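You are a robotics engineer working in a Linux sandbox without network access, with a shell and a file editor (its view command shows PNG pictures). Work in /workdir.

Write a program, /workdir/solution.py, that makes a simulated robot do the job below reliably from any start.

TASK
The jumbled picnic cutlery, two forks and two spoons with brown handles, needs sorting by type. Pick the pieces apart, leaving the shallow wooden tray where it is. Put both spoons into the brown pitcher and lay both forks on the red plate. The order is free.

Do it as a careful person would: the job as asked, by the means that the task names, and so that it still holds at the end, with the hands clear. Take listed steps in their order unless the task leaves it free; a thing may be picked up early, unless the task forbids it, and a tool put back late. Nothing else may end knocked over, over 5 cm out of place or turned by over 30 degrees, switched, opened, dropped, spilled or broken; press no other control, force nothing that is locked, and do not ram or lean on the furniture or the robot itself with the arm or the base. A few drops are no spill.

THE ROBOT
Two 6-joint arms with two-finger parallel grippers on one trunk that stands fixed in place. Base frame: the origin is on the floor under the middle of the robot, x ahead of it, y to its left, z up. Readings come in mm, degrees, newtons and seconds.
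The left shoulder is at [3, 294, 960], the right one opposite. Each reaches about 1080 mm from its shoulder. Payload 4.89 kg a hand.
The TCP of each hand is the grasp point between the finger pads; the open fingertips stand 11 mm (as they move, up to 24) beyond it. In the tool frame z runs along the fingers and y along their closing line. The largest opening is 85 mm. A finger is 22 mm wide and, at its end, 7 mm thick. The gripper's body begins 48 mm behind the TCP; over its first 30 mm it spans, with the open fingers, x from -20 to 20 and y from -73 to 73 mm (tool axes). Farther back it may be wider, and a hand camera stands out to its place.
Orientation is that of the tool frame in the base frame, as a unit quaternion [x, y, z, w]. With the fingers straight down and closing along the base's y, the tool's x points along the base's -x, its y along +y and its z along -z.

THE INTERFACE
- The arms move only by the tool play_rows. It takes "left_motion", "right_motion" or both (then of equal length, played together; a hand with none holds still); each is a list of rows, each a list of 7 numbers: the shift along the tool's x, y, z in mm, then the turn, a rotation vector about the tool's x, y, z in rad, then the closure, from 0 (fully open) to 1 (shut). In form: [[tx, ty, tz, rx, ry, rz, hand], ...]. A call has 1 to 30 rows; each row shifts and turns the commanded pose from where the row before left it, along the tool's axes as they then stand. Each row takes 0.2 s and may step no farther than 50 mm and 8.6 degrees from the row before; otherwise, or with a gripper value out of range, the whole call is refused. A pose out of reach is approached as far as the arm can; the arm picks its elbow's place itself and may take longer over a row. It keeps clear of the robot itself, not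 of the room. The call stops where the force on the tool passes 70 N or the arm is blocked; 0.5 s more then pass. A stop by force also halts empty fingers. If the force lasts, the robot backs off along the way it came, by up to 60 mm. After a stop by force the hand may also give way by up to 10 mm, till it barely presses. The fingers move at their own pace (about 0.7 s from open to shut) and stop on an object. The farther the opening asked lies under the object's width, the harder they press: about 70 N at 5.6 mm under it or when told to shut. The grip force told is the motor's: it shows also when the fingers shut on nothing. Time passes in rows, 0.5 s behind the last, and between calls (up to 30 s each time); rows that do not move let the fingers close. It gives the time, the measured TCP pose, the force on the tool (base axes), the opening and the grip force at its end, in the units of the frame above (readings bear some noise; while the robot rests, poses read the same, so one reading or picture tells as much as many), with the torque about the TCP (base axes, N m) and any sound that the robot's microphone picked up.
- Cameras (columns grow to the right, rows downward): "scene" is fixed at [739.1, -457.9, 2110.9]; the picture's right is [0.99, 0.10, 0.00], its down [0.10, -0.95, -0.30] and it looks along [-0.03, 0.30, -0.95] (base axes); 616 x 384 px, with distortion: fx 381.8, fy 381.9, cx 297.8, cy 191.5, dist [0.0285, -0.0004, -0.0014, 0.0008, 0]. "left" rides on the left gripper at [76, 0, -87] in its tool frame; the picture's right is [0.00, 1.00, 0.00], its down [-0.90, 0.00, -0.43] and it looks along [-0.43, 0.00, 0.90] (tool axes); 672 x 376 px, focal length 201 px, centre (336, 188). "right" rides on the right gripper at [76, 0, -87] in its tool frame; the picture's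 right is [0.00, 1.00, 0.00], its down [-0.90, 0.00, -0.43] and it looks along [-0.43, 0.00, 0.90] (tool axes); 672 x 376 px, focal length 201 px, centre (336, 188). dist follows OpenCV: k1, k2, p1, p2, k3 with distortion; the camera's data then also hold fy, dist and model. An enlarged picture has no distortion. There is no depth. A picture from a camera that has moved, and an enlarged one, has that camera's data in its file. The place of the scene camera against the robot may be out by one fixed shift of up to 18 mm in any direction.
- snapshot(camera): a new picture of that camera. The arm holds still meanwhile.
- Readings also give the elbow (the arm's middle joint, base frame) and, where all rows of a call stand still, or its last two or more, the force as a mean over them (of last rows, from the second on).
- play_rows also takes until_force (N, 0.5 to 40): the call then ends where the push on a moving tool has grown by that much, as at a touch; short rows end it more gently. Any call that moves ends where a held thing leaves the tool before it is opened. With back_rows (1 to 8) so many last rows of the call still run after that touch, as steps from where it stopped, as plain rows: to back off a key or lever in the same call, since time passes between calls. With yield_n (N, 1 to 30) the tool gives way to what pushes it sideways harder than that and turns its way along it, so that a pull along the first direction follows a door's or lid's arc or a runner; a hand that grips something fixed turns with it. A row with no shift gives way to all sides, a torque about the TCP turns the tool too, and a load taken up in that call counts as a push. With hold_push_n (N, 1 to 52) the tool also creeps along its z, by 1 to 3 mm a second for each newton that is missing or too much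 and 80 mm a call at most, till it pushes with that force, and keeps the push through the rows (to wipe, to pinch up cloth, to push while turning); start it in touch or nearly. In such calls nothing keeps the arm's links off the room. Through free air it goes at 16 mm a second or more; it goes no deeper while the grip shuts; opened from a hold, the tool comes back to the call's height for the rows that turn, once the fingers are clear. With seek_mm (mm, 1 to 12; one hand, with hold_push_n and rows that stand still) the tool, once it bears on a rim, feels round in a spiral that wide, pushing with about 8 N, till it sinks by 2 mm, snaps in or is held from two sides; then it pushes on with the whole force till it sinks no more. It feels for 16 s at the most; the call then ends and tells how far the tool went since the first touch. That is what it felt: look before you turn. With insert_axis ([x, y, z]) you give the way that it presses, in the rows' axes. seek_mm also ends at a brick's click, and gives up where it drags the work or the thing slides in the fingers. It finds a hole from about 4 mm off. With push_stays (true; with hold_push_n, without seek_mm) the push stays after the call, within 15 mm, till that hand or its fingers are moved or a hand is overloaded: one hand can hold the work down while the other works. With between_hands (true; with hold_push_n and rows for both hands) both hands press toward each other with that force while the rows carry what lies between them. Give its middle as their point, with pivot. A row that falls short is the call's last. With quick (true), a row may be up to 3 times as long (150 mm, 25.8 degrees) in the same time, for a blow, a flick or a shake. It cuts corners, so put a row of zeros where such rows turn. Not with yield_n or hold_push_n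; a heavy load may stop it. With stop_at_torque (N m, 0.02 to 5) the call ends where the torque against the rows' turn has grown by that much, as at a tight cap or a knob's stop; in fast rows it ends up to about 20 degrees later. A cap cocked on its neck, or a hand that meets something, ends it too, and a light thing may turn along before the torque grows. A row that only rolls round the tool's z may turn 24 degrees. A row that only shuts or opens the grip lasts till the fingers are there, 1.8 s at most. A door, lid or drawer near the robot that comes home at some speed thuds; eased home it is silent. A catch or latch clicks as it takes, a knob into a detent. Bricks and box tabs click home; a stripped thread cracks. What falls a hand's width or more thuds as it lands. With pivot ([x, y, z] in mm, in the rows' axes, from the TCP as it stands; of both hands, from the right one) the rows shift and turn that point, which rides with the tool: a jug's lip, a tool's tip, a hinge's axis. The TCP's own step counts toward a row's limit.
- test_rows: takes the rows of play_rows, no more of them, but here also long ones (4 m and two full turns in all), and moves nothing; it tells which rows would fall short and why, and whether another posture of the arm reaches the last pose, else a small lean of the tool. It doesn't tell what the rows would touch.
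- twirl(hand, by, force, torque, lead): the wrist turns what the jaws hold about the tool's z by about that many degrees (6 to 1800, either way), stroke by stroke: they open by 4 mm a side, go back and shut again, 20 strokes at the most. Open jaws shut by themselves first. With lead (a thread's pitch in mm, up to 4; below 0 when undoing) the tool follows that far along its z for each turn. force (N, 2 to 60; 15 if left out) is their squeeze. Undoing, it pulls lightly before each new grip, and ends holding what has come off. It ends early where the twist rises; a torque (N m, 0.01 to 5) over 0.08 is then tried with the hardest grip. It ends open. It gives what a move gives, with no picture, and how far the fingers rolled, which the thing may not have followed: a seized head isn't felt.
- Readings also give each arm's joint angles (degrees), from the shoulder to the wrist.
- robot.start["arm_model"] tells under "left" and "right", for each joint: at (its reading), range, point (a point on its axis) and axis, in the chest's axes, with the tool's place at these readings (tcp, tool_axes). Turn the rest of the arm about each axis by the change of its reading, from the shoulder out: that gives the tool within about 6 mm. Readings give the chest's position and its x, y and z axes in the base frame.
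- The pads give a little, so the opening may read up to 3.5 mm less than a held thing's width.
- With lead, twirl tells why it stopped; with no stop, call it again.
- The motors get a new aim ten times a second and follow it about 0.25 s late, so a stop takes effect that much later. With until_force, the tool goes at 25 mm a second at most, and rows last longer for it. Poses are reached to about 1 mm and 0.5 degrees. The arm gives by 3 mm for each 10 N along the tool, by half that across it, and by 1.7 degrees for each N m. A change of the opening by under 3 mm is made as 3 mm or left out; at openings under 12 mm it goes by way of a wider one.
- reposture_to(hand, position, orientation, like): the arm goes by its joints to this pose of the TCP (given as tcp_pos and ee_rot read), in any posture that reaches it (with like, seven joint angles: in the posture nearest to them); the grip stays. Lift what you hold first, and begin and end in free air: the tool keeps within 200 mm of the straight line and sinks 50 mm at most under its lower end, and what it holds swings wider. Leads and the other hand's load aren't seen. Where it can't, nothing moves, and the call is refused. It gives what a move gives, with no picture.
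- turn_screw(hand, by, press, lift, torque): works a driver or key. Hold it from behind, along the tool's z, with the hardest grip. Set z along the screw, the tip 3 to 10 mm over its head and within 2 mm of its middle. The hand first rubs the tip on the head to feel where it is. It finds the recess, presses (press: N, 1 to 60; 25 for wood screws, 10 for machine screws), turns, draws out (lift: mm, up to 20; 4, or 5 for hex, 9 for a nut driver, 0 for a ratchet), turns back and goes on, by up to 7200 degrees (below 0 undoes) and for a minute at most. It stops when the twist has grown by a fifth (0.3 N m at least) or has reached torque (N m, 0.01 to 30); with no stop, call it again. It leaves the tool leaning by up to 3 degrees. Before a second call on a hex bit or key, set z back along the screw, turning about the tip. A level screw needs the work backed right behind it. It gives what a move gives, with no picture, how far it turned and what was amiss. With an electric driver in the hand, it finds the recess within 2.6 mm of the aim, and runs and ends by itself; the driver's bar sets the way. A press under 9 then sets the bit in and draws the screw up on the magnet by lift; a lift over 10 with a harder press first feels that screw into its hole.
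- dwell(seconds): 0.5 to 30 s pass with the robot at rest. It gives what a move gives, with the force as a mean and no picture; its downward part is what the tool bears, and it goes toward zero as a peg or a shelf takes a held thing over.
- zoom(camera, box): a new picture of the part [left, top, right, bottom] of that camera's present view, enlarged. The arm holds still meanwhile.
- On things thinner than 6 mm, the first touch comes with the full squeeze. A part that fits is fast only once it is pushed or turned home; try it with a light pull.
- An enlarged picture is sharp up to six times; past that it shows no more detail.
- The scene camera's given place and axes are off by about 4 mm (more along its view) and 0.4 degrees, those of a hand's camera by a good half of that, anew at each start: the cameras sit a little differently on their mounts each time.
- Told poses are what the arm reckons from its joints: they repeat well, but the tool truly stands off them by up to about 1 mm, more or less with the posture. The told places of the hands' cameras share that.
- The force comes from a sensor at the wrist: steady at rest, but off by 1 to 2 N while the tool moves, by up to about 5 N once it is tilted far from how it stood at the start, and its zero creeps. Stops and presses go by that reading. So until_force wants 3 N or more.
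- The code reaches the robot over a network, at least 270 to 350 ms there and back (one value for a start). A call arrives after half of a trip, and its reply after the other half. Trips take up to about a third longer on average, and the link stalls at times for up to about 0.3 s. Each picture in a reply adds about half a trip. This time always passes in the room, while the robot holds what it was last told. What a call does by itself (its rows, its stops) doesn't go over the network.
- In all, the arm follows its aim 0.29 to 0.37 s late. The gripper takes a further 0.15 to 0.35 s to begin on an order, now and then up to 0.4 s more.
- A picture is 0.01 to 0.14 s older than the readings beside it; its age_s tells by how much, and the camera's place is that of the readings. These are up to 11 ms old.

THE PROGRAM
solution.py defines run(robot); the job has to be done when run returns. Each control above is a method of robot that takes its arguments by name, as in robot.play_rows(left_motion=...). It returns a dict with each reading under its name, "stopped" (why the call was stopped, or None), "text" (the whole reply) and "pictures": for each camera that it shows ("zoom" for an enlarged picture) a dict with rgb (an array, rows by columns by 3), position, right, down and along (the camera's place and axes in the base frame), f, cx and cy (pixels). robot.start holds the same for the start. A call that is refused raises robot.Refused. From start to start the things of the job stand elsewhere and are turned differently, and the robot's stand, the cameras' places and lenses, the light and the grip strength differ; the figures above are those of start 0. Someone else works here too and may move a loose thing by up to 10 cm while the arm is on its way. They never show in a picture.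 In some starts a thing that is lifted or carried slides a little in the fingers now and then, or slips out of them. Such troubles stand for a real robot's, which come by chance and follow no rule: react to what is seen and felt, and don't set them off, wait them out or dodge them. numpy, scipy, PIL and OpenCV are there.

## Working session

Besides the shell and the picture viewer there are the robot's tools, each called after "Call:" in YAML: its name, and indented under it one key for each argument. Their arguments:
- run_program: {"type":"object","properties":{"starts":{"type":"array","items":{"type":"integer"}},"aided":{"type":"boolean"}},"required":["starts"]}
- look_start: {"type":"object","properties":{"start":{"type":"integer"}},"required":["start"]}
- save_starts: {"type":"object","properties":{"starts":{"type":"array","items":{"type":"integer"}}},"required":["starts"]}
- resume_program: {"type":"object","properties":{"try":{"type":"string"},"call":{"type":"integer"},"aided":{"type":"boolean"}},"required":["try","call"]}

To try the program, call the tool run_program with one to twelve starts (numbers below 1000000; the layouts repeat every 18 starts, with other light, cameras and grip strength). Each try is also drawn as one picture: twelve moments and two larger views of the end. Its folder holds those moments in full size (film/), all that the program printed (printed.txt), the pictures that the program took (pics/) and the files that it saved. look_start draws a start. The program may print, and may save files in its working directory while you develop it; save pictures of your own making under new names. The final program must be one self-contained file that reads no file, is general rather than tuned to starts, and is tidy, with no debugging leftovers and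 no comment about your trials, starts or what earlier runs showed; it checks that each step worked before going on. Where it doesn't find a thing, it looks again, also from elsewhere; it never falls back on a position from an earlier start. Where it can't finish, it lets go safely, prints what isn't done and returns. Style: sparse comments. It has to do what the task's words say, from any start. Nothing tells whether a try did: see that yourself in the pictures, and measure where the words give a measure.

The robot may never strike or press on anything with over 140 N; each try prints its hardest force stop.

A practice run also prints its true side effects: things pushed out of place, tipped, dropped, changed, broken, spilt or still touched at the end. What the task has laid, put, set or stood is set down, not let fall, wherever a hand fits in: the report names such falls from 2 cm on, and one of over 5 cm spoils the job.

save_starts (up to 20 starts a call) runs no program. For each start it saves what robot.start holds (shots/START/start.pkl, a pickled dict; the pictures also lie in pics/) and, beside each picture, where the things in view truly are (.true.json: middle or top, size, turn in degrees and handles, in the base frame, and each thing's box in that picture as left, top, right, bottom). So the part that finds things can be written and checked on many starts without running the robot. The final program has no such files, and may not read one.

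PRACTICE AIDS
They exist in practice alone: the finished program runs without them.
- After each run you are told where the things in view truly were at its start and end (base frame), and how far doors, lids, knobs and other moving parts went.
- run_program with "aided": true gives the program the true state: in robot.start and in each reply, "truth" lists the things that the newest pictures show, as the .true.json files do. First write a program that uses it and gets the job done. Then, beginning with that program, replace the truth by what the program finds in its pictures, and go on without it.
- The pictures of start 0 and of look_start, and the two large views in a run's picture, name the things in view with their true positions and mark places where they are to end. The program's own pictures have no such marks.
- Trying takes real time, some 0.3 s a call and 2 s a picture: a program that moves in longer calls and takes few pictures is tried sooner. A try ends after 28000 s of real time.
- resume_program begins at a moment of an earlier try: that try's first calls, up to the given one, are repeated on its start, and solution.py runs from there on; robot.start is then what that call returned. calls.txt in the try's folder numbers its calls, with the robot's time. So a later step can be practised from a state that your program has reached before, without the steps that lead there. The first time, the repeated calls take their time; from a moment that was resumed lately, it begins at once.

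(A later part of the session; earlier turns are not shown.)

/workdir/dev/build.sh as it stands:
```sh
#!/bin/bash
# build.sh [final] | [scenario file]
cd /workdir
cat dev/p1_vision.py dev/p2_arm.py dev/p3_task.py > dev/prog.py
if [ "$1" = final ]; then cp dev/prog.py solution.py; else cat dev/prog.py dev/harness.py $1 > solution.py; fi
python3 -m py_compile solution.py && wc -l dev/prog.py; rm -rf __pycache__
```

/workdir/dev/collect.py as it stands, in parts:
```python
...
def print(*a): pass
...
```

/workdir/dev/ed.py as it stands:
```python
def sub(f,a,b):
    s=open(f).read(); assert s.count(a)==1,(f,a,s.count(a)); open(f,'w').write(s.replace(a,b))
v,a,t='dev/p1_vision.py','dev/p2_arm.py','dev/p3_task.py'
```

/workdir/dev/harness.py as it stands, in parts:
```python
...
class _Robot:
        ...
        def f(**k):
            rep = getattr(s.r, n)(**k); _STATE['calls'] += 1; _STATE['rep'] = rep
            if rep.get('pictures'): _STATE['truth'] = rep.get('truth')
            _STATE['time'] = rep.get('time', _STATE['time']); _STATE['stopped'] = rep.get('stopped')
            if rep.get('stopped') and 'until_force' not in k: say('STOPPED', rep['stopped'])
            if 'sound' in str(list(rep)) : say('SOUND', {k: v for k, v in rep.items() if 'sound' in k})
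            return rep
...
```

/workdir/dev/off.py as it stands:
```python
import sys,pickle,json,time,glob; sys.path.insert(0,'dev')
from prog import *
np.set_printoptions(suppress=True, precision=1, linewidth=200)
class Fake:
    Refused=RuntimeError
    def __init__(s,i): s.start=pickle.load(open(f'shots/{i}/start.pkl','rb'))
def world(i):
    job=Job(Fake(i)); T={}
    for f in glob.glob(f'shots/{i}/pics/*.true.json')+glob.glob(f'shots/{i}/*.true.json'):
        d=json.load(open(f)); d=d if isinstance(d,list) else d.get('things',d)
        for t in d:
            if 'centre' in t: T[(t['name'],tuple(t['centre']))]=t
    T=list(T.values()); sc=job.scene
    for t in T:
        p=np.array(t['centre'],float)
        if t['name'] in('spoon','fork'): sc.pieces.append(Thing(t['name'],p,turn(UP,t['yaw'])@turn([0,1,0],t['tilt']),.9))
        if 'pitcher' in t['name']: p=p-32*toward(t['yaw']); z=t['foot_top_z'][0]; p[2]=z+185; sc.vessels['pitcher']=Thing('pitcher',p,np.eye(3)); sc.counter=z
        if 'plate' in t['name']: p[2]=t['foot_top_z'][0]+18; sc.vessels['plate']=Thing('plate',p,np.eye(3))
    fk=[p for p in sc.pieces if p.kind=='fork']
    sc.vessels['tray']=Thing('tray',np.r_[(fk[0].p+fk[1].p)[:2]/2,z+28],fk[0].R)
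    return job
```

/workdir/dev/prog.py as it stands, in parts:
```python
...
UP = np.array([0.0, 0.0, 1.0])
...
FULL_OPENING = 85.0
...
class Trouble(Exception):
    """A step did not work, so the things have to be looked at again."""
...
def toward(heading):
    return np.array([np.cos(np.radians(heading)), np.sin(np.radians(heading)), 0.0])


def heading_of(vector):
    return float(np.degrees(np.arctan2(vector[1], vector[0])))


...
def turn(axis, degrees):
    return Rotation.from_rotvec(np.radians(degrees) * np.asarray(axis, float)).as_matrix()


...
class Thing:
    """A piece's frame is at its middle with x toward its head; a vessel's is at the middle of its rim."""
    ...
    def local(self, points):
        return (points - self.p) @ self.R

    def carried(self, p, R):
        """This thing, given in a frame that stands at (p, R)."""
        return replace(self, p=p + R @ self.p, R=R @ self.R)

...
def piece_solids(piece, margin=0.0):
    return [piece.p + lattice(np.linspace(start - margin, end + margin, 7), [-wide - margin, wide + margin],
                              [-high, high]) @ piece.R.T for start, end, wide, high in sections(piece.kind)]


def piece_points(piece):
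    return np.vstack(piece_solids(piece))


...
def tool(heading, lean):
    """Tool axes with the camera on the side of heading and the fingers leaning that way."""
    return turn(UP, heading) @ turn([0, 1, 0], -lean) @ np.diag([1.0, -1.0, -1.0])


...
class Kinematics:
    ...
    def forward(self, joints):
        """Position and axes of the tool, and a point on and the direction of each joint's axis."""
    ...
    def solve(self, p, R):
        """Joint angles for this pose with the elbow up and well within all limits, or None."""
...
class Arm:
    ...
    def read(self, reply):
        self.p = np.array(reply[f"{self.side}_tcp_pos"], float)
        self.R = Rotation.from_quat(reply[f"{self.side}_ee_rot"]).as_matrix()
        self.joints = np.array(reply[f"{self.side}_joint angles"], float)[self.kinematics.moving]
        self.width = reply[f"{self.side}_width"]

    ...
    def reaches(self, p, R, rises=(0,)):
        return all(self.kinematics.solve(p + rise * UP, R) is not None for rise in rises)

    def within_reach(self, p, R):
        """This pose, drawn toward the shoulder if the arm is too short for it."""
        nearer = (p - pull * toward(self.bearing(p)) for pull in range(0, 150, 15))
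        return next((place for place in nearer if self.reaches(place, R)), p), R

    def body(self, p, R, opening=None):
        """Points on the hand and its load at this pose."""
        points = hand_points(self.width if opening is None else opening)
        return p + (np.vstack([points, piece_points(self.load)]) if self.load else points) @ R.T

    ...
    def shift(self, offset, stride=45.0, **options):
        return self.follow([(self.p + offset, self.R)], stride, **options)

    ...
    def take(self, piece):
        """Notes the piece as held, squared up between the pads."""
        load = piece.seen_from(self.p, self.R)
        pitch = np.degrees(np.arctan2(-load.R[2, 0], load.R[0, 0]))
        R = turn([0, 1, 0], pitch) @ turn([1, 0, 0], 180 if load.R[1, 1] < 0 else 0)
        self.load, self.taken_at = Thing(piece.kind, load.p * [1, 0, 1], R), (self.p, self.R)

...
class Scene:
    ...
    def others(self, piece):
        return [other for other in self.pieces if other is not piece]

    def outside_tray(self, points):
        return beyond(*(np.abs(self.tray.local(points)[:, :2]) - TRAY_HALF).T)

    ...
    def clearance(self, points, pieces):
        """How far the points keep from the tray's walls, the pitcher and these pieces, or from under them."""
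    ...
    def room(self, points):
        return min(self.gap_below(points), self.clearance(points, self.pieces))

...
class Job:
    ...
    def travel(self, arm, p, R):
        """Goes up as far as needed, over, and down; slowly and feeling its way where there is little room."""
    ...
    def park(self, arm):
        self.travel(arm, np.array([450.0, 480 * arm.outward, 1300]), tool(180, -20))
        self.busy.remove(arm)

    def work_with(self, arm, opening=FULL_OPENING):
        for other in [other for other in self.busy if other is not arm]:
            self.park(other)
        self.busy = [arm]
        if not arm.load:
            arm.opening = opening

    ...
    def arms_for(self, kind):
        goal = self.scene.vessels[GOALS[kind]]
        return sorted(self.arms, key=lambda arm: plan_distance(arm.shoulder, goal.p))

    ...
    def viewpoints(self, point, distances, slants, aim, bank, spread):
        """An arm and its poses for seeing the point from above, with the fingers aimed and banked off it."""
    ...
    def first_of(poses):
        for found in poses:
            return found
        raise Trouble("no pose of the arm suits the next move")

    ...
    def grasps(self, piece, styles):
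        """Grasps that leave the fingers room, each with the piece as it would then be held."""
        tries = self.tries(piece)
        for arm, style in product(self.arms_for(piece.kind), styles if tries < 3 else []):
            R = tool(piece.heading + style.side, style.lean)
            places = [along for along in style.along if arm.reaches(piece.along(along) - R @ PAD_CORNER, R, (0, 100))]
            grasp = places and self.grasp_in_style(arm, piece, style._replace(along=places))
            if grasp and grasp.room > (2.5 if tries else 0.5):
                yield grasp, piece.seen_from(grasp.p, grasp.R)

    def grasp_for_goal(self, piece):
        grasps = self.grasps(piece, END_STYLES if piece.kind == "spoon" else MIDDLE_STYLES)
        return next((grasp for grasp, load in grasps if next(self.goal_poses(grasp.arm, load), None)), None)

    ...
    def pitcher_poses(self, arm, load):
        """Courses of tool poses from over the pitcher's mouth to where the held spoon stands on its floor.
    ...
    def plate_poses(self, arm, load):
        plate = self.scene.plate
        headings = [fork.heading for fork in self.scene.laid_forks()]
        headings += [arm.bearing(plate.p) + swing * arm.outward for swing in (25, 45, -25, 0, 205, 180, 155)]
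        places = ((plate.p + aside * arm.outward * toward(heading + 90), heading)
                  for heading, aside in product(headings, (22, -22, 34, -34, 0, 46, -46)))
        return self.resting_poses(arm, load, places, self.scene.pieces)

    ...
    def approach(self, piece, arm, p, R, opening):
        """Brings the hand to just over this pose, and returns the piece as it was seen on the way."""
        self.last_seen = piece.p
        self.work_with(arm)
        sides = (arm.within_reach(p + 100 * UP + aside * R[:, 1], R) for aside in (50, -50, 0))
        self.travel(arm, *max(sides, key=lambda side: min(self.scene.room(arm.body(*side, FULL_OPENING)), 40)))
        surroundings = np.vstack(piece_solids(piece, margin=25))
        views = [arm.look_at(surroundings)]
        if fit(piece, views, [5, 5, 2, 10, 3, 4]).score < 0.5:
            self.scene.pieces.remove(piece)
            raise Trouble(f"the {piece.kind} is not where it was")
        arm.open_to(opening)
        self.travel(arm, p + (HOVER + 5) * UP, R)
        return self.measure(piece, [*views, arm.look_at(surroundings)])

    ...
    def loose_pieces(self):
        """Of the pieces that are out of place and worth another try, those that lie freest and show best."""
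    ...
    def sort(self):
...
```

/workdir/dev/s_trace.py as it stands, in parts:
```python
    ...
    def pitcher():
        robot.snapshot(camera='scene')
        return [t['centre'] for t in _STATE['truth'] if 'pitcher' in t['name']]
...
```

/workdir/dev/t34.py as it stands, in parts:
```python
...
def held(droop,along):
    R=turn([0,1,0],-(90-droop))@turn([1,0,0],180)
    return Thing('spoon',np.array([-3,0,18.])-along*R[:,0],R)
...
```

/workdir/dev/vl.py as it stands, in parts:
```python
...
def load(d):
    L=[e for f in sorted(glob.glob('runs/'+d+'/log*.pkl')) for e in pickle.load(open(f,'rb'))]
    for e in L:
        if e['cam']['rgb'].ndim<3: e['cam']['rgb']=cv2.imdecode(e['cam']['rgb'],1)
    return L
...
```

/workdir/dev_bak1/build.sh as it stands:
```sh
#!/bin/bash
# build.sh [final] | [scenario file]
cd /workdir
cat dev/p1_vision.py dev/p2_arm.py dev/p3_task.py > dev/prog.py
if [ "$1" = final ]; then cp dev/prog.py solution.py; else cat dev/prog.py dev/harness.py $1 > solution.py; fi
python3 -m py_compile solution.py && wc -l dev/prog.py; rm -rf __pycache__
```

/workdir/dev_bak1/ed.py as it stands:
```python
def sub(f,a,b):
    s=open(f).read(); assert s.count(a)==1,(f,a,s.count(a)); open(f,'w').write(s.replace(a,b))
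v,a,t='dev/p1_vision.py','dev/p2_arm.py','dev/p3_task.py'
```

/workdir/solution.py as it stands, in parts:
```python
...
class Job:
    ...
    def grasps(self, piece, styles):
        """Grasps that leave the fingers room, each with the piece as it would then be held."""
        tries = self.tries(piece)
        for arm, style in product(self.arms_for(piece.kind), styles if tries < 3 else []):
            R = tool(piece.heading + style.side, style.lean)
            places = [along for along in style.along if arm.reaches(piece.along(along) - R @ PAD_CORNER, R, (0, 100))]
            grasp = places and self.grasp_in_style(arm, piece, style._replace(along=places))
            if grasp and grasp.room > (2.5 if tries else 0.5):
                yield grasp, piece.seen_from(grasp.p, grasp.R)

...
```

```bash
cd /workdir && python3 - <<'E'
exec(open('dev/ed.py').read())
sub(t,'''        sides = (arm.within_reach(p + 100 * UP + aside * R[:, 1], R) for aside in (50, -50, 0))
        self.travel(arm, *max(sides, key=lambda side: min(self.scene.room(arm.body(*side, FULL_OPENING)), 40)))
''','''        sides = [arm.within_reach(p + 100 * UP + aside * R[:, 1], R) for aside in (50, -50, 0)]
        sides.sort(key=lambda side: -min(self.scene.room(arm.body(*side, FULL_OPENING)), 40))
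        self.travel(arm, *self.first_of(side for side in sides if arm.reaches(*side)))
''')
sub(t,'''        """Grasps that leave the fingers room, each with the piece as it would then be held."""
        tries = self.tries(piece)
        for arm, style in product(self.arms_for(piece.kind), styles if tries < 3 else []):
''','''        """Grasps that leave the fingers room, with the piece as it would be held. Each try begins in another style."""
        tries = self.tries(piece)
        for arm, style in product(self.arms_for(piece.kind), styles[tries:] + styles[:tries] if tries < 3 else []):
''')
E
dev/build.sh final; awk 'length>120' solution.py; cat > dev/t52.py <<'E'
exec(open('dev/off.py').read())
# dry run of the motions (kinematics only), with pieces and vessels shifted at random
import prog
rng=np.random.default_rng(int(sys.argv[1])); bad=0
def track(arm,p,R):
    k=arm.kinematics; q=arm.joints.copy()
    for _ in range(30):
        at,A,pts,ax=k.forward(q); e=np.r_[p-at,300*Rotation.from_matrix(R@A.T).as_rotvec()]
        if np.linalg.norm(e)<.5: break
        J=np.vstack([np.cross(ax,at-pts).T,300*ax.T]); s=np.degrees(np.linalg.solve(J.T@J+25*np.eye(6),J.T@e)); q=np.clip(q+s*min(1,20/np.abs(s).max()),*k.limits.T)
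    arm.joints=q; return np.linalg.norm(e)
def follow(self,poses,stride=45.,**o):
    for p,R in poses:
        n=int(np.linalg.norm(p-self.p)/45)+1
        for s in np.arange(1,n+1)/n:
            e=track(self,self.p+(p-self.p)*s,R)
            if e>4: raise Trouble('short by %.0f at %s q %s'%(e,p.round(),self.joints.round()))
        self.p,self.R=p,R
    return False
Arm.follow=follow
for n in range(int(sys.argv[2])):
    i=n%18; job=world(i); sc=job.scene; out=[i]; step=''
    for arm in job.arms: arm.play=lambda *a,**k:None
    try:
        for arm in job.arms: job.travel(arm,np.array([650.,200*arm.outward,1330]),tool(180-10*arm.outward,-28))
        if n>=18:
            for k in ('plate','pitcher'): sc.vessels[k].p[:2]+=rng.uniform(-30,30,2)
        while sc.pieces and job.loose_pieces():
            step='inspect'; arm,ps,R=job.viewpoints(np.r_[sc.tray.p[:2],sc.counter+20],(330,400),(20,30,5,40),12,0,(-50,50)); job.work_with(arm)
            for p in ps: job.travel(arm,p,R)
            pc=job.loose_pieces()[0]
            if n>=18 and not (pc.kind=='spoon' and len(sc.pieces)==4 and n%2):
                for _ in range(200):
                    c=Thing(pc.kind,pc.p+[*rng.uniform(-50,50,2),0],turn(UP,rng.uniform(-25,25))@pc.R,.9)
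                    if sc.outside_tray(piece_points(c)).max()<-22 and sc.clearance(np.vstack(piece_solids(c,10))+2*UP,sc.others(pc))>0: pc.p,pc.R=c.p,c.R; break
            g=job.grasp_for_goal(pc)
            if not g: out.append('NOGRASP %s %s h%.0f'%(pc.kind,sc.tray.local(pc.p).round(),pc.heading)); sc.pieces.remove(pc); continue
            arm=g.arm; out.append('%s:%s%d/%d'%(pc.kind[0],arm.side[0],g.style.lean,g.style.side)); step='approach'
            arm.look_at=lambda *a,**k:None; prog.fit=lambda t,*a:t; job.measure=lambda p,v:p
            job.approach(pc,arm,g.p,g.R,g.opening); arm.follow([(g.p,g.R)]); sc.pieces.remove(pc); arm.width=18; arm.take(pc); arm.shift(70*UP); step='deliver'
            if pc.kind=='spoon':
                course=job.first_of(job.pitcher_poses(arm,arm.load)); p,R=course[0]; sb=p-130*toward(heading_of(R[:,2])),R
                job.travel(arm,*sb); arm.follow(course); arm.load=None; arm.follow(course[::-1]+[sb]); step='look in'
                a,(p,),R=job.viewpoints(sc.pitcher.p,(230,),(5,10,15,20),26,32,(0,)); job.work_with(a); job.travel(a,p,R); job.spoons_inside+=1
            else:
                p,R=job.first_of(job.plate_poses(arm,arm.load)); job.travel(arm,p+70*UP,R); arm.follow([(p,R)]); f=arm.load.carried(p,R); f.score=.9; sc.pieces.append(f); job.places_on_plate.append(f); arm.load=None; arm.shift(60*UP); step='look plate'
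                a,ps,R=job.viewpoints(np.r_[sc.plate.p[:2],sc.counter+20],(330,400),(20,30,5,40),12,0,(-50,50)); job.work_with(a)
                for p in ps: job.travel(a,p,R)
            arm.width=85
        step='park'
        for a in list(job.busy): job.park(a)
    except Trouble as e: out.append('TROUBLE %s: %s'%(step,e))
    print(*out,flush=True)
E
(timeout 560 python3 dev/t52.py 2 108 > /tmp/b.txt 2>&1 &); timeout 560 python3 dev/t52.py 1 108 > /tmp/a.txt 2>&1; wc -l /tmp/a.txt /tmp/b.txt; head -18 /tmp/a.txt; grep -hE 'TROUBLE|NOGR|Error' /tmp/a.txt /tmp/b.txt
```

```text
1373 dev/prog.py
 108 /tmp/a.txt
 108 /tmp/b.txt
 216 total
0 s:l45/0 s:l45/0 f:r25/0 f:r25/0
1 s:l45/0 s:l45/0 f:r25/0 f:r25/0
2 s:l45/0 s:l45/0 f:r25/0 f:r25/0
3 s:l45/0 s:l45/0 f:r25/0 f:r25/0
4 s:l45/0 s:l45/0 f:r25/0 f:r25/0
5 s:l45/0 s:l45/0 f:r25/0 f:r25/0
6 s:l45/0 s:l45/0 f:r25/0 f:r25/0
7 s:l45/0 s:l45/0 f:r25/0 f:r25/0
8 s:l45/0 s:l45/0 f:r25/0 f:r25/0
9 s:l45/0 s:l45/0 f:r25/0 f:r25/0
10 s:l45/0 s:l45/0 f:r25/0 f:r25/0
11 s:l45/0 s:l45/0 f:r25/0 f:r25/0
12 s:l45/0 s:l45/0 f:r25/0 f:r25/0
13 s:l45/0 s:l45/0 f:r25/0 f:r25/0
14 s:l45/0 s:l45/0 f:r25/0 f:r25/0
15 s:l45/0 s:l45/0 f:r25/0 f:r25/0
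16 s:l45/0 s:l45/0 f:r25/0 f:r25/0
17 s:l45/0 s:l45/0 f:r25/0 f:r25/0
15 s:l45/0 s:l45/0 f:r25/0 f:r25/0 TROUBLE approach: a place is out of the right arm's reach
17 s:l45/0 s:l45/0 f:r25/0 f:r12/0 TROUBLE approach: a place is out of the right arm's reach
7 s:l45/0 s:l45/0 f:r-12/180 f:r25/0 TROUBLE approach: a place is out of the right arm's reach
16 s:l45/0 s:l45/0 f:r25/0 f:r25/0 TROUBLE approach: a place is out of the right arm's reach
```

```bash
cd /workdir && python3 - <<'E'
exec(open('dev/ed.py').read())
sub(t,"if grasp and grasp.room > (2.5 if tries else 0.5):","if grasp and grasp.room > (2.5 if tries else 0.5) and arm.reaches(grasp.p, R, (0, 100)):")
E
dev/build.sh final; awk 'length>120' solution.py; (timeout 560 python3 dev/t52.py 2 216 > /tmp/b.txt 2>&1 &); timeout 560 python3 dev/t52.py 1 216 > /tmp/a.txt 2>&1; wc -l /tmp/a.txt /tmp/b.txt; grep -hE 'TROUBLE|NOGR|Error' /tmp/a.txt /tmp/b.txt; cat /tmp/a.txt /tmp/b.txt | tr ' ' '\n' | grep : | sort | uniq -c; cp solution.py dev/prog_019.py
```

```text
1373 dev/prog.py
  216 /tmp/a.txt
  215 /tmp/b.txt
  431 total
    118 f:r-12/180
     17 f:r-24/180
      2 f:r12/0
    724 f:r25/0
      1 f:r38/0
      2 s:l39/0
    860 s:l45/0
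```

View /workdir/runs/018_start42/film.png

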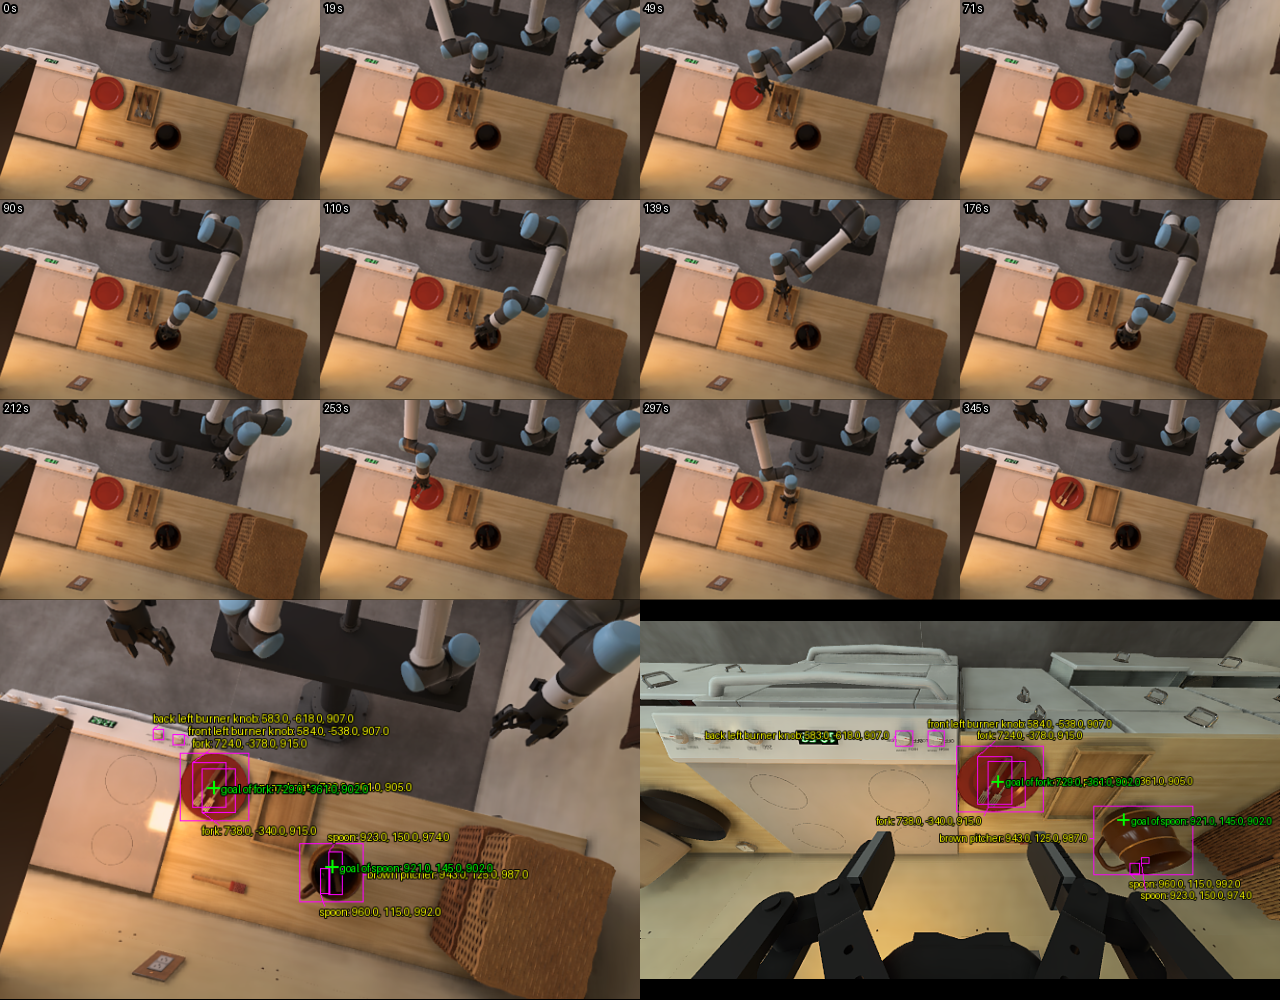

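Call:
run_program:
  starts: [71,40,41,44,47,50,52,1205,2347,30458,517003,88884]

```text
start 71: the program ran to its end; ended at 343 s after 151 calls; force stops 0; side effects: none; picture: runs/019_start71/film.png
truly, at the start (base frame, mm): spoon middle [900.0, 55.0, 915.0], turned 31.0 degrees; brown pitcher middle [1064.0, 241.0, 982.0], turned -34.0 degrees; spoon middle [908.0, -14.0, 915.0], turned 31.0 degrees; fork middle [900.0, 55.0, 904.0], turned 6.0 degrees; enamel plate middle [1002.0, -250.0, 900.0], turned 95.0 degrees; fork middle [908.0, -14.0, 904.0], turned 6.0 degrees
truly, at the end (base frame, mm): spoon middle [1047.0, 253.0, 969.0], turned -145.0 degrees; brown pitcher middle [1064.0, 241.0, 982.0], turned -34.0 degrees; spoon middle [1032.0, 265.0, 973.0], turned -138.0 degrees; fork middle [1008.0, -228.0, 910.0], turned -15.0 degrees; enamel plate middle [1002.0, -250.0, 900.0], turned 95.0 degrees; fork middle [996.0, -268.0, 910.0], turned -15.0 degrees
truly, parts that move: pan cabinet drawer slides from 0 (shut) to 395 (open) mm: 78.9 at the start, 78.9 to 78.9 on the way, 78.9 at the end; front left burner knob turns from 0 (shut) to 160 (open) degrees: 0 at the start, 0 to 0 on the way, 0 at the end; linen cabinet top drawer slides from 0 (shut) to 395 (open) mm: 0 at the start, 0 to 0 on the way, 0 at the end; back left burner knob turns from 0 (shut) to 160 (open) degrees: 0 at the start, 0 to 0 on the way, 0 at the end
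Setback: the fork is not where it was.
Both spoons are in the pitcher and both forks lie on the plate.

start 40: the program ran to its end; ended at 512 s after 223 calls; force stops 0; side effects: none; picture: runs/019_start40/film.png
truly, at the start (base frame, mm): spoon middle [763.0, 36.0, 910.0], turned 23.0 degrees; brown pitcher middle [950.0, 199.0, 977.0], turned -41.0 degrees; spoon middle [763.0, -34.0, 910.0], turned 24.0 degrees; fork middle [764.0, 36.0, 899.0], turned -1.0 degrees; enamel plate middle [766.0, -298.0, 895.0], turned 11.0 degrees; fork middle [762.0, -33.0, 899.0], turned -1.0 degrees
truly, at the end (base frame, mm): spoon middle [960.0, 192.0, 981.0], turned 177.0 degrees; brown pitcher middle [950.0, 199.0, 977.0], turned -41.0 degrees; spoon middle [924.0, 218.0, 963.0], turned 27.0 degrees; fork middle [761.0, -318.0, 905.0], turned -17.0 degrees; enamel plate middle [767.0, -298.0, 895.0], turned 9.0 degrees; fork middle [773.0, -276.0, 905.0], turned 163.0 degrees; front left burner knob middle [586.0, -463.0, 897.0], turned to 0.0 degrees (shut 0.0, open 160.0); back left burner knob middle [585.0, -543.0, 897.0], turned to 0.0 degrees (shut 0.0, open 160.0)
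truly, parts that move: front left burner knob turns from 0 (shut) to 160 (open) degrees: 0 at the start, 0 to 0 on the way, 0 at the end; back left burner knob turns from 0 (shut) to 160 (open) degrees: 0 at the start, 0 to 0 on the way, 0 at the end; pan cabinet drawer slides from 0 (shut) to 395 (open) mm: 0 at the start, 0 to 0 on the way, 0 at the end; linen cabinet top drawer slides from 0 (shut) to 395 (open) mm: 0 at the start, 0 to 0 on the way, 0 at the end
Setback: the spoon left the fingers.
Setback: no pose of the arm suits the next move.
Both spoons are in the pitcher and both forks lie on the plate.

start 41: the program ran to its end; ended at 356 s after 154 calls; force stops 0; side effects: none; picture: runs/019_start41/film.png
truly, at the start (base frame, mm): spoon middle [787.0, -12.0, 911.0], turned 24.0 degrees; brown pitcher middle [972.0, 152.0, 978.0], turned -41.0 degrees; spoon middle [787.0, -82.0, 911.0], turned 24.0 degrees; fork middle [787.0, -12.0, 900.0], turned -1.0 degrees; enamel plate middle [840.0, -352.0, 897.0], turned 97.0 degrees; fork middle [786.0, -82.0, 900.0], turned -1.0 degrees
truly, at the end (base frame, mm): spoon middle [944.0, 171.0, 963.0], turned -31.0 degrees; brown pitcher middle [972.0, 152.0, 978.0], turned -41.0 degrees; spoon middle [954.0, 176.0, 964.0], turned -179.0 degrees; fork middle [847.0, -331.0, 907.0], turned -20.0 degrees; enamel plate middle [840.0, -352.0, 897.0], turned 97.0 degrees; fork middle [833.0, -372.0, 907.0], turned -20.0 degrees; front left burner knob middle [614.0, -512.0, 898.0], turned to 0.0 degrees (shut 0.0, open 160.0); back left burner knob middle [613.0, -592.0, 898.0], turned to 0.0 degrees (shut 0.0, open 160.0)
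truly, parts that move: pan cabinet drawer slides from 0 (shut) to 395 (open) mm: 32.4 at the start, 32.4 to 32.4 on the way, 32.4 at the end; front left burner knob turns from 0 (shut) to 160 (open) degrees: 0 at the start, 0 to 0 on the way, 0 at the end; back left burner knob turns from 0 (shut) to 160 (open) degrees: 0 at the start, 0 to 0 on the way, 0 at the end; linen cabinet top drawer slides from 0 (shut) to 395 (open) mm: 0 at the start, 0 to 0 on the way, 0 at the end
Setback: the fork is not where it was.
Both spoons are in the pitcher and both forks lie on the plate.

start 44: the program ran to its end; ended at 365 s after 155 calls; force stops 0; side effects: none; picture: runs/019_start44/film.png
truly, at the start (base frame, mm): spoon middle [805.0, 42.0, 918.0], turned 31.0 degrees; brown pitcher middle [968.0, 228.0, 985.0], turned -34.0 degrees; spoon middle [813.0, -27.0, 918.0], turned 31.0 degrees; fork middle [805.0, 43.0, 907.0], turned 6.0 degrees; enamel plate middle [794.0, -271.0, 903.0], turned -88.0 degrees; fork middle [812.0, -27.0, 907.0], turned 6.0 degrees
truly, at the end (base frame, mm): spoon middle [958.0, 237.0, 975.0], turned -140.0 degrees; brown pitcher middle [968.0, 228.0, 985.0], turned -34.0 degrees; spoon middle [942.0, 250.0, 972.0], turned -142.0 degrees; fork middle [787.0, -288.0, 913.0], turned -14.0 degrees; enamel plate middle [794.0, -271.0, 903.0], turned -88.0 degrees; fork middle [799.0, -249.0, 913.0], turned -14.0 degrees
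truly, parts that move: pan cabinet drawer slides from 0 (shut) to 395 (open) mm: 59.4 at the start, 59.4 to 59.4 on the way, 59.4 at the end; front left burner knob turns from 0 (shut) to 160 (open) degrees: 0 at the start, 0 to 0 on the way, 0 at the end; linen cabinet top drawer slides from 0 (shut) to 395 (open) mm: 0 at the start, 0 to 0 on the way, 0 at the end; back left burner knob turns from 0 (shut) to 160 (open) degrees: 0 at the start, 0 to 0 on the way, 0 at the end
Setback: the spoon left the fingers.
Both spoons are in the pitcher and both forks lie on the plate.

start 47: the program ran to its end; ended at 359 s after 153 calls; force stops 0; side effects: none; picture: runs/019_start47/film.png
truly, at the start (base frame, mm): spoon middle [748.0, 129.0, 917.0], turned 31.0 degrees; brown pitcher middle [911.0, 315.0, 984.0], turned -34.0 degrees; spoon middle [756.0, 60.0, 917.0], turned 31.0 degrees; fork middle [748.0, 129.0, 907.0], turned 6.0 degrees; enamel plate middle [831.0, -177.0, 902.0], turned -155.0 degrees; fork middle [755.0, 60.0, 907.0], turned 6.0 degrees
truly, at the end (base frame, mm): spoon middle [922.0, 358.0, 989.0], turned -161.0 degrees; brown pitcher middle [911.0, 315.0, 984.0], turned -34.0 degrees; spoon middle [920.0, 312.0, 987.0], turned -174.0 degrees; fork middle [829.0, -199.0, 913.0], turned -8.0 degrees; enamel plate middle [831.0, -177.0, 902.0], turned -155.0 degrees; fork middle [833.0, -155.0, 913.0], turned -7.0 degrees; back left burner knob middle [646.0, -468.0, 904.0], turned to 0.0 degrees (shut 0.0, open 160.0); front left burner knob middle [637.0, -389.0, 904.0], turned to 0.0 degrees (shut 0.0, open 160.0)
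truly, parts that move: back left burner knob turns from 0 (shut) to 160 (open) degrees: 0 at the start, 0 to 0 on the way, 0 at the end; front left burner knob turns from 0 (shut) to 160 (open) degrees: 0 at the start, 0 to 0 on the way, 0 at the end; pan cabinet drawer slides from 0 (shut) to 395 (open) mm: 0 at the start, 0 to 0 on the way, 0 at the end; linen cabinet top drawer slides from 0 (shut) to 395 (open) mm: 0 at the start, 0 to 0 on the way, 0 at the end
Setback: the spoon left the fingers.
Both spoons are in the pitcher and both forks lie on the plate.

start 50: the program ran to its end; ended at 328 s after 140 calls; force stops 0; side effects: none; picture: runs/019_start50/film.png
truly, at the start (base frame, mm): spoon middle [732.0, 114.0, 909.0], turned 30.0 degrees; brown pitcher middle [897.0, 299.0, 976.0], turned -34.0 degrees; spoon middle [740.0, 45.0, 909.0], turned 31.0 degrees; fork middle [732.0, 115.0, 898.0], turned 6.0 degrees; enamel plate middle [859.0, -199.0, 894.0], turned 24.0 degrees; fork middle [739.0, 45.0, 898.0], turned 6.0 degrees
truly, at the end (base frame, mm): spoon middle [877.0, 327.0, 973.0], turned 36.0 degrees; brown pitcher middle [897.0, 299.0, 976.0], turned -34.0 degrees; spoon middle [869.0, 318.0, 960.0], turned -25.0 degrees; fork middle [858.0, -218.0, 904.0], turned -10.0 degrees; enamel plate middle [859.0, -199.0, 894.0], turned 24.0 degrees; fork middle [864.0, -177.0, 904.0], turned -9.0 degrees; back left burner knob middle [625.0, -482.0, 896.0], turned to 0.0 degrees (shut 0.0, open 160.0); front left burner knob middle [617.0, -402.0, 896.0], turned to 0.0 degrees (shut 0.0, open 160.0)
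truly, parts that move: back left burner knob turns from 0 (shut) to 160 (open) degrees: 0 at the start, 0 to 0 on the way, 0 at the end; front left burner knob turns from 0 (shut) to 160 (open) degrees: 0 at the start, 0 to 0 on the way, 0 at the end; pan cabinet drawer slides from 0 (shut) to 395 (open) mm: 0 at the start, 0 to 0 on the way, 0 at the end; linen cabinet top drawer slides from 0 (shut) to 395 (open) mm: 0 at the start, 0 to 0 on the way, 0 at the end
Both spoons are in the pitcher and both forks lie on the plate.

start 52: the program ran to its end; ended at 330 s after 140 calls; force stops 0; side effects: none; picture: runs/019_start52/film.png
truly, at the start (base frame, mm): spoon middle [741.0, 100.0, 911.0], turned 30.0 degrees; brown pitcher middle [907.0, 283.0, 978.0], turned -35.0 degrees; spoon middle [747.0, 31.0, 911.0], turned 30.0 degrees; fork middle [740.0, 101.0, 900.0], turned 5.0 degrees; enamel plate middle [820.0, -211.0, 896.0], turned 70.0 degrees; fork middle [747.0, 32.0, 900.0], turned 5.0 degrees
truly, at the end (base frame, mm): spoon middle [921.0, 278.0, 982.0], turned -178.0 degrees; brown pitcher middle [907.0, 283.0, 978.0], turned -35.0 degrees; spoon middle [886.0, 301.0, 963.0], turned -154.0 degrees; fork middle [824.0, -188.0, 906.0], turned -10.0 degrees; enamel plate middle [820.0, -211.0, 896.0], turned 70.0 degrees; fork middle [816.0, -233.0, 906.0], turned -10.0 degrees; back left burner knob middle [627.0, -495.0, 898.0], turned to 0.0 degrees (shut 0.0, open 160.0); front left burner knob middle [620.0, -415.0, 898.0], turned to 0.0 degrees (shut 0.0, open 160.0)
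truly, parts that move: back left burner knob turns from 0 (shut) to 160 (open) degrees: 0 at the start, 0 to 0 on the way, 0 at the end; front left burner knob turns from 0 (shut) to 160 (open) degrees: 0 at the start, 0 to 0 on the way, 0 at the end; pan cabinet drawer slides from 0 (shut) to 395 (open) mm: 0 at the start, 0 to 0 on the way, 0 at the end; linen cabinet top drawer slides from 0 (shut) to 395 (open) mm: 0 at the start, 0 to 0 on the way, 0 at the end
Both spoons are in the pitcher and both forks lie on the plate.

start 1205: the program ran to its end; ended at 349 s after 151 calls; force stops 0; side effects: none; picture: runs/019_start1205/film.png
truly, at the start (base frame, mm): spoon middle [900.0, 55.0, 915.0], turned 31.0 degrees; brown pitcher middle [1064.0, 241.0, 982.0], turned -34.0 degrees; spoon middle [908.0, -14.0, 915.0], turned 31.0 degrees; fork middle [900.0, 55.0, 904.0], turned 6.0 degrees; enamel plate middle [1002.0, -250.0, 900.0], turned 95.0 degrees; fork middle [908.0, -14.0, 904.0], turned 6.0 degrees
truly, at the end (base frame, mm): spoon middle [1071.0, 288.0, 986.0], turned 171.0 degrees; brown pitcher middle [1064.0, 241.0, 982.0], turned -34.0 degrees; spoon middle [1073.0, 240.0, 985.0], turned -170.0 degrees; fork middle [1008.0, -229.0, 910.0], turned -15.0 degrees; enamel plate middle [1002.0, -250.0, 900.0], turned 95.0 degrees; fork middle [996.0, -272.0, 910.0], turned -15.0 degrees
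truly, parts that move: pan cabinet drawer slides from 0 (shut) to 395 (open) mm: 78.9 at the start, 78.9 to 78.9 on the way, 78.9 at the end; front left burner knob turns from 0 (shut) to 160 (open) degrees: 0 at the start, 0 to 0 on the way, 0 at the end; linen cabinet top drawer slides from 0 (shut) to 395 (open) mm: 0 at the start, 0 to 0 on the way, 0 at the end; back left burner knob turns from 0 (shut) to 160 (open) degrees: 0 at the start, 0 to 0 on the way, 0 at the end
Setback: the fork is not where it was.
Both spoons are in the pitcher and both forks lie on the plate.

start 2347: the program ran to its end; ended at 371 s after 165 calls; force stops 0; side effects: none; picture: runs/019_start2347/film.png
truly, at the start (base frame, mm): spoon middle [824.0, 50.0, 917.0], turned 27.0 degrees; brown pitcher middle [998.0, 226.0, 984.0], turned -37.0 degrees; spoon middle [827.0, -19.0, 917.0], turned 28.0 degrees; fork middle [823.0, 51.0, 906.0], turned 3.0 degrees; enamel plate middle [798.0, -265.0, 902.0], turned 83.0 degrees; fork middle [827.0, -19.0, 906.0], turned 3.0 degrees
truly, at the end (base frame, mm): spoon middle [967.0, 241.0, 969.0], turned -25.0 degrees; brown pitcher middle [998.0, 226.0, 984.0], turned -37.0 degrees; spoon middle [975.0, 249.0, 969.0], turned -147.0 degrees; fork middle [793.0, -286.0, 912.0], turned -13.0 degrees; enamel plate middle [798.0, -265.0, 902.0], turned 83.0 degrees; fork middle [802.0, -242.0, 912.0], turned -14.0 degrees
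truly, parts that move: pan cabinet drawer slides from 0 (shut) to 395 (open) mm: 45.8 at the start, 45.8 to 45.8 on the way, 45.8 at the end; linen cabinet top drawer slides from 0 (shut) to 395 (open) mm: 75.3 at the start, 75.3 to 75.3 on the way, 75.3 at the end; front left burner knob turns from 0 (shut) to 160 (open) degrees: 0 at the start, 0 to 0 on the way, 0 at the end; back left burner knob turns from 0 (shut) to 160 (open) degrees: 0 at the start, 0 to 0 on the way, 0 at the end
Setback: the fork is not where it was.
Both spoons are in the pitcher and both forks lie on the plate.

start 30458: the program ran to its end; ended at 393 s after 169 calls; force stops 0; side effects: none; picture: runs/019_start30458/film.png
truly, at the start (base frame, mm): spoon middle [746.0, 14.0, 915.0], turned 27.0 degrees; brown pitcher middle [922.0, 188.0, 982.0], turned -38.0 degrees; spoon middle [749.0, -55.0, 915.0], turned 27.0 degrees; fork middle [746.0, 15.0, 904.0], turned 2.0 degrees; enamel plate middle [894.0, -268.0, 900.0], turned -176.0 degrees; fork middle [748.0, -55.0, 904.0], turned 2.0 degrees
truly, at the end (base frame, mm): spoon middle [938.0, 229.0, 986.0], turned 156.0 degrees; brown pitcher middle [922.0, 188.0, 982.0], turned -38.0 degrees; spoon middle [932.0, 185.0, 986.0], turned -176.0 degrees; fork middle [889.0, -289.0, 910.0], turned -14.0 degrees; enamel plate middle [893.0, -268.0, 900.0], turned -176.0 degrees; fork middle [899.0, -245.0, 910.0], turned -14.0 degrees; front left burner knob middle [599.0, -494.0, 902.0], turned to 0.0 degrees (shut 0.0, open 160.0); back left burner knob middle [602.0, -574.0, 902.0], turned to 0.0 degrees (shut 0.0, open 160.0)
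truly, parts that move: pan cabinet drawer slides from 0 (shut) to 395 (open) mm: 0 at the start, 0 to 0 on the way, 0 at the end; front left burner knob turns from 0 (shut) to 160 (open) degrees: 0 at the start, 0 to 0 on the way, 0 at the end; back left burner knob turns from 0 (shut) to 160 (open) degrees: 0 at the start, 0 to 0 on the way, 0 at the end; linen cabinet top drawer slides from 0 (shut) to 395 (open) mm: 0 at the start, 0 to 0 on the way, 0 at the end
Setback: the fork left the fingers.
Setback: the fork is not where it was.
Both spoons are in the pitcher and both forks lie on the plate.

start 517003: the program ran to its end; ended at 339 s after 151 calls; force stops 0; side effects: none; picture: runs/019_start517003/film.png
truly, at the start (base frame, mm): spoon middle [823.0, 51.0, 917.0], turned 27.0 degrees; brown pitcher middle [998.0, 226.0, 984.0], turned -37.0 degrees; spoon middle [827.0, -19.0, 917.0], turned 28.0 degrees; fork middle [823.0, 51.0, 906.0], turned 3.0 degrees; enamel plate middle [798.0, -265.0, 902.0], turned 83.0 degrees; fork middle [827.0, -19.0, 906.0], turned 3.0 degrees
truly, at the end (base frame, mm): spoon middle [989.0, 233.0, 975.0], turned -142.0 degrees; brown pitcher middle [998.0, 226.0, 984.0], turned -37.0 degrees; spoon middle [974.0, 249.0, 970.0], turned -146.0 degrees; fork middle [793.0, -287.0, 912.0], turned -14.0 degrees; enamel plate middle [798.0, -265.0, 902.0], turned 83.0 degrees; fork middle [803.0, -242.0, 912.0], turned -13.0 degrees
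truly, parts that move: pan cabinet drawer slides from 0 (shut) to 395 (open) mm: 45.8 at the start, 45.8 to 45.8 on the way, 45.8 at the end; linen cabinet top drawer slides from 0 (shut) to 395 (open) mm: 75.3 at the start, 75.3 to 75.3 on the way, 75.3 at the end; front left burner knob turns from 0 (shut) to 160 (open) degrees: 0 at the start, 0 to 0 on the way, 0 at the end; back left burner knob turns from 0 (shut) to 160 (open) degrees: 0 at the start, 0 to 0 on the way, 0 at the end
Setback: the fork is not where it was.
Both spoons are in the pitcher and both forks lie on the plate.

start 88884: the program ran to its end; ended at 470 s after 197 calls; force stops 0; side effects: none; picture: runs/019_start88884/film.png
truly, at the start (base frame, mm): spoon middle [823.0, -66.0, 918.0], turned 21.0 degrees; brown pitcher middle [1015.0, 90.0, 985.0], turned -43.0 degrees; spoon middle [820.0, -136.0, 918.0], turned 22.0 degrees; fork middle [824.0, -66.0, 908.0], turned -3.0 degrees; enamel plate middle [878.0, -399.0, 903.0], turned -166.0 degrees; fork middle [820.0, -136.0, 908.0], turned -3.0 degrees
truly, at the end (base frame, mm): spoon middle [997.0, 109.0, 970.0], turned 174.0 degrees; brown pitcher middle [1015.0, 90.0, 985.0], turned -43.0 degrees; spoon middle [1006.0, 132.0, 979.0], turned 165.0 degrees; fork middle [870.0, -418.0, 913.0], turned -23.0 degrees; enamel plate middle [878.0, -399.0, 903.0], turned -166.0 degrees; fork middle [888.0, -378.0, 914.0], turned -23.0 degrees; front left burner knob middle [630.0, -559.0, 905.0], turned to 0.0 degrees (shut 0.0, open 160.0)
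truly, parts that move: pan cabinet drawer slides from 0 (shut) to 395 (open) mm: 0 at the start, 0 to 0 on the way, 0 at the end; front left burner knob turns from 0 (shut) to 160 (open) degrees: 0 at the start, 0 to 0 on the way, 0 at the end; back left burner knob turns from 0 (shut) to 160 (open) degrees: 0 at the start, 0 to 0 on the way, 0 at the end; linen cabinet top drawer slides from 0 (shut) to 395 (open) mm: 61 at the start, 61 to 61 on the way, 61 at the end
Setback: the spoon left the fingers.
Setback: the fingers met something beside the spoon.
Both spoons are in the pitcher and both forks lie on the plate.
```

```bash
cd /workdir && ls runs/019_start40 runs/019_start40/film | head -40; python3 - <<'E'
import cv2,numpy as np,glob
S=[71,40,41,44,47,50,52,1205,2347,30458,517003,88884]
ims=[]
for s in S:
    f=sorted(glob.glob(f'runs/019_start{s}/film/*.png'))
    im=cv2.imread(f'runs/019_start{s}/film.png')[400:600,960:1280]
    big=[x for x in f if 'end' not in x]
    im=cv2.resize(cv2.imread(big[11]),(560,350)); cv2.putText(im,str(s),(440,30),0,.8,(0,255,255),2); ims.append(im)
cv2.imwrite('dev/ends19.png',np.vstack([np.hstack(ims[i:i+3]) for i in range(0,12,3)]))
E
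```

```text
runs/019_start40:
calls.txt
film
film.png
pics
printed.txt
solution.py

runs/019_start40/film:
00_0s.png
01_26s.png
02_45s.png
03_72s.png
04_105s.png
05_134s.png
06_165s.png
07_208s.png
08_260s.png
09_336s.png
10_398s.png
11_512s.png
```

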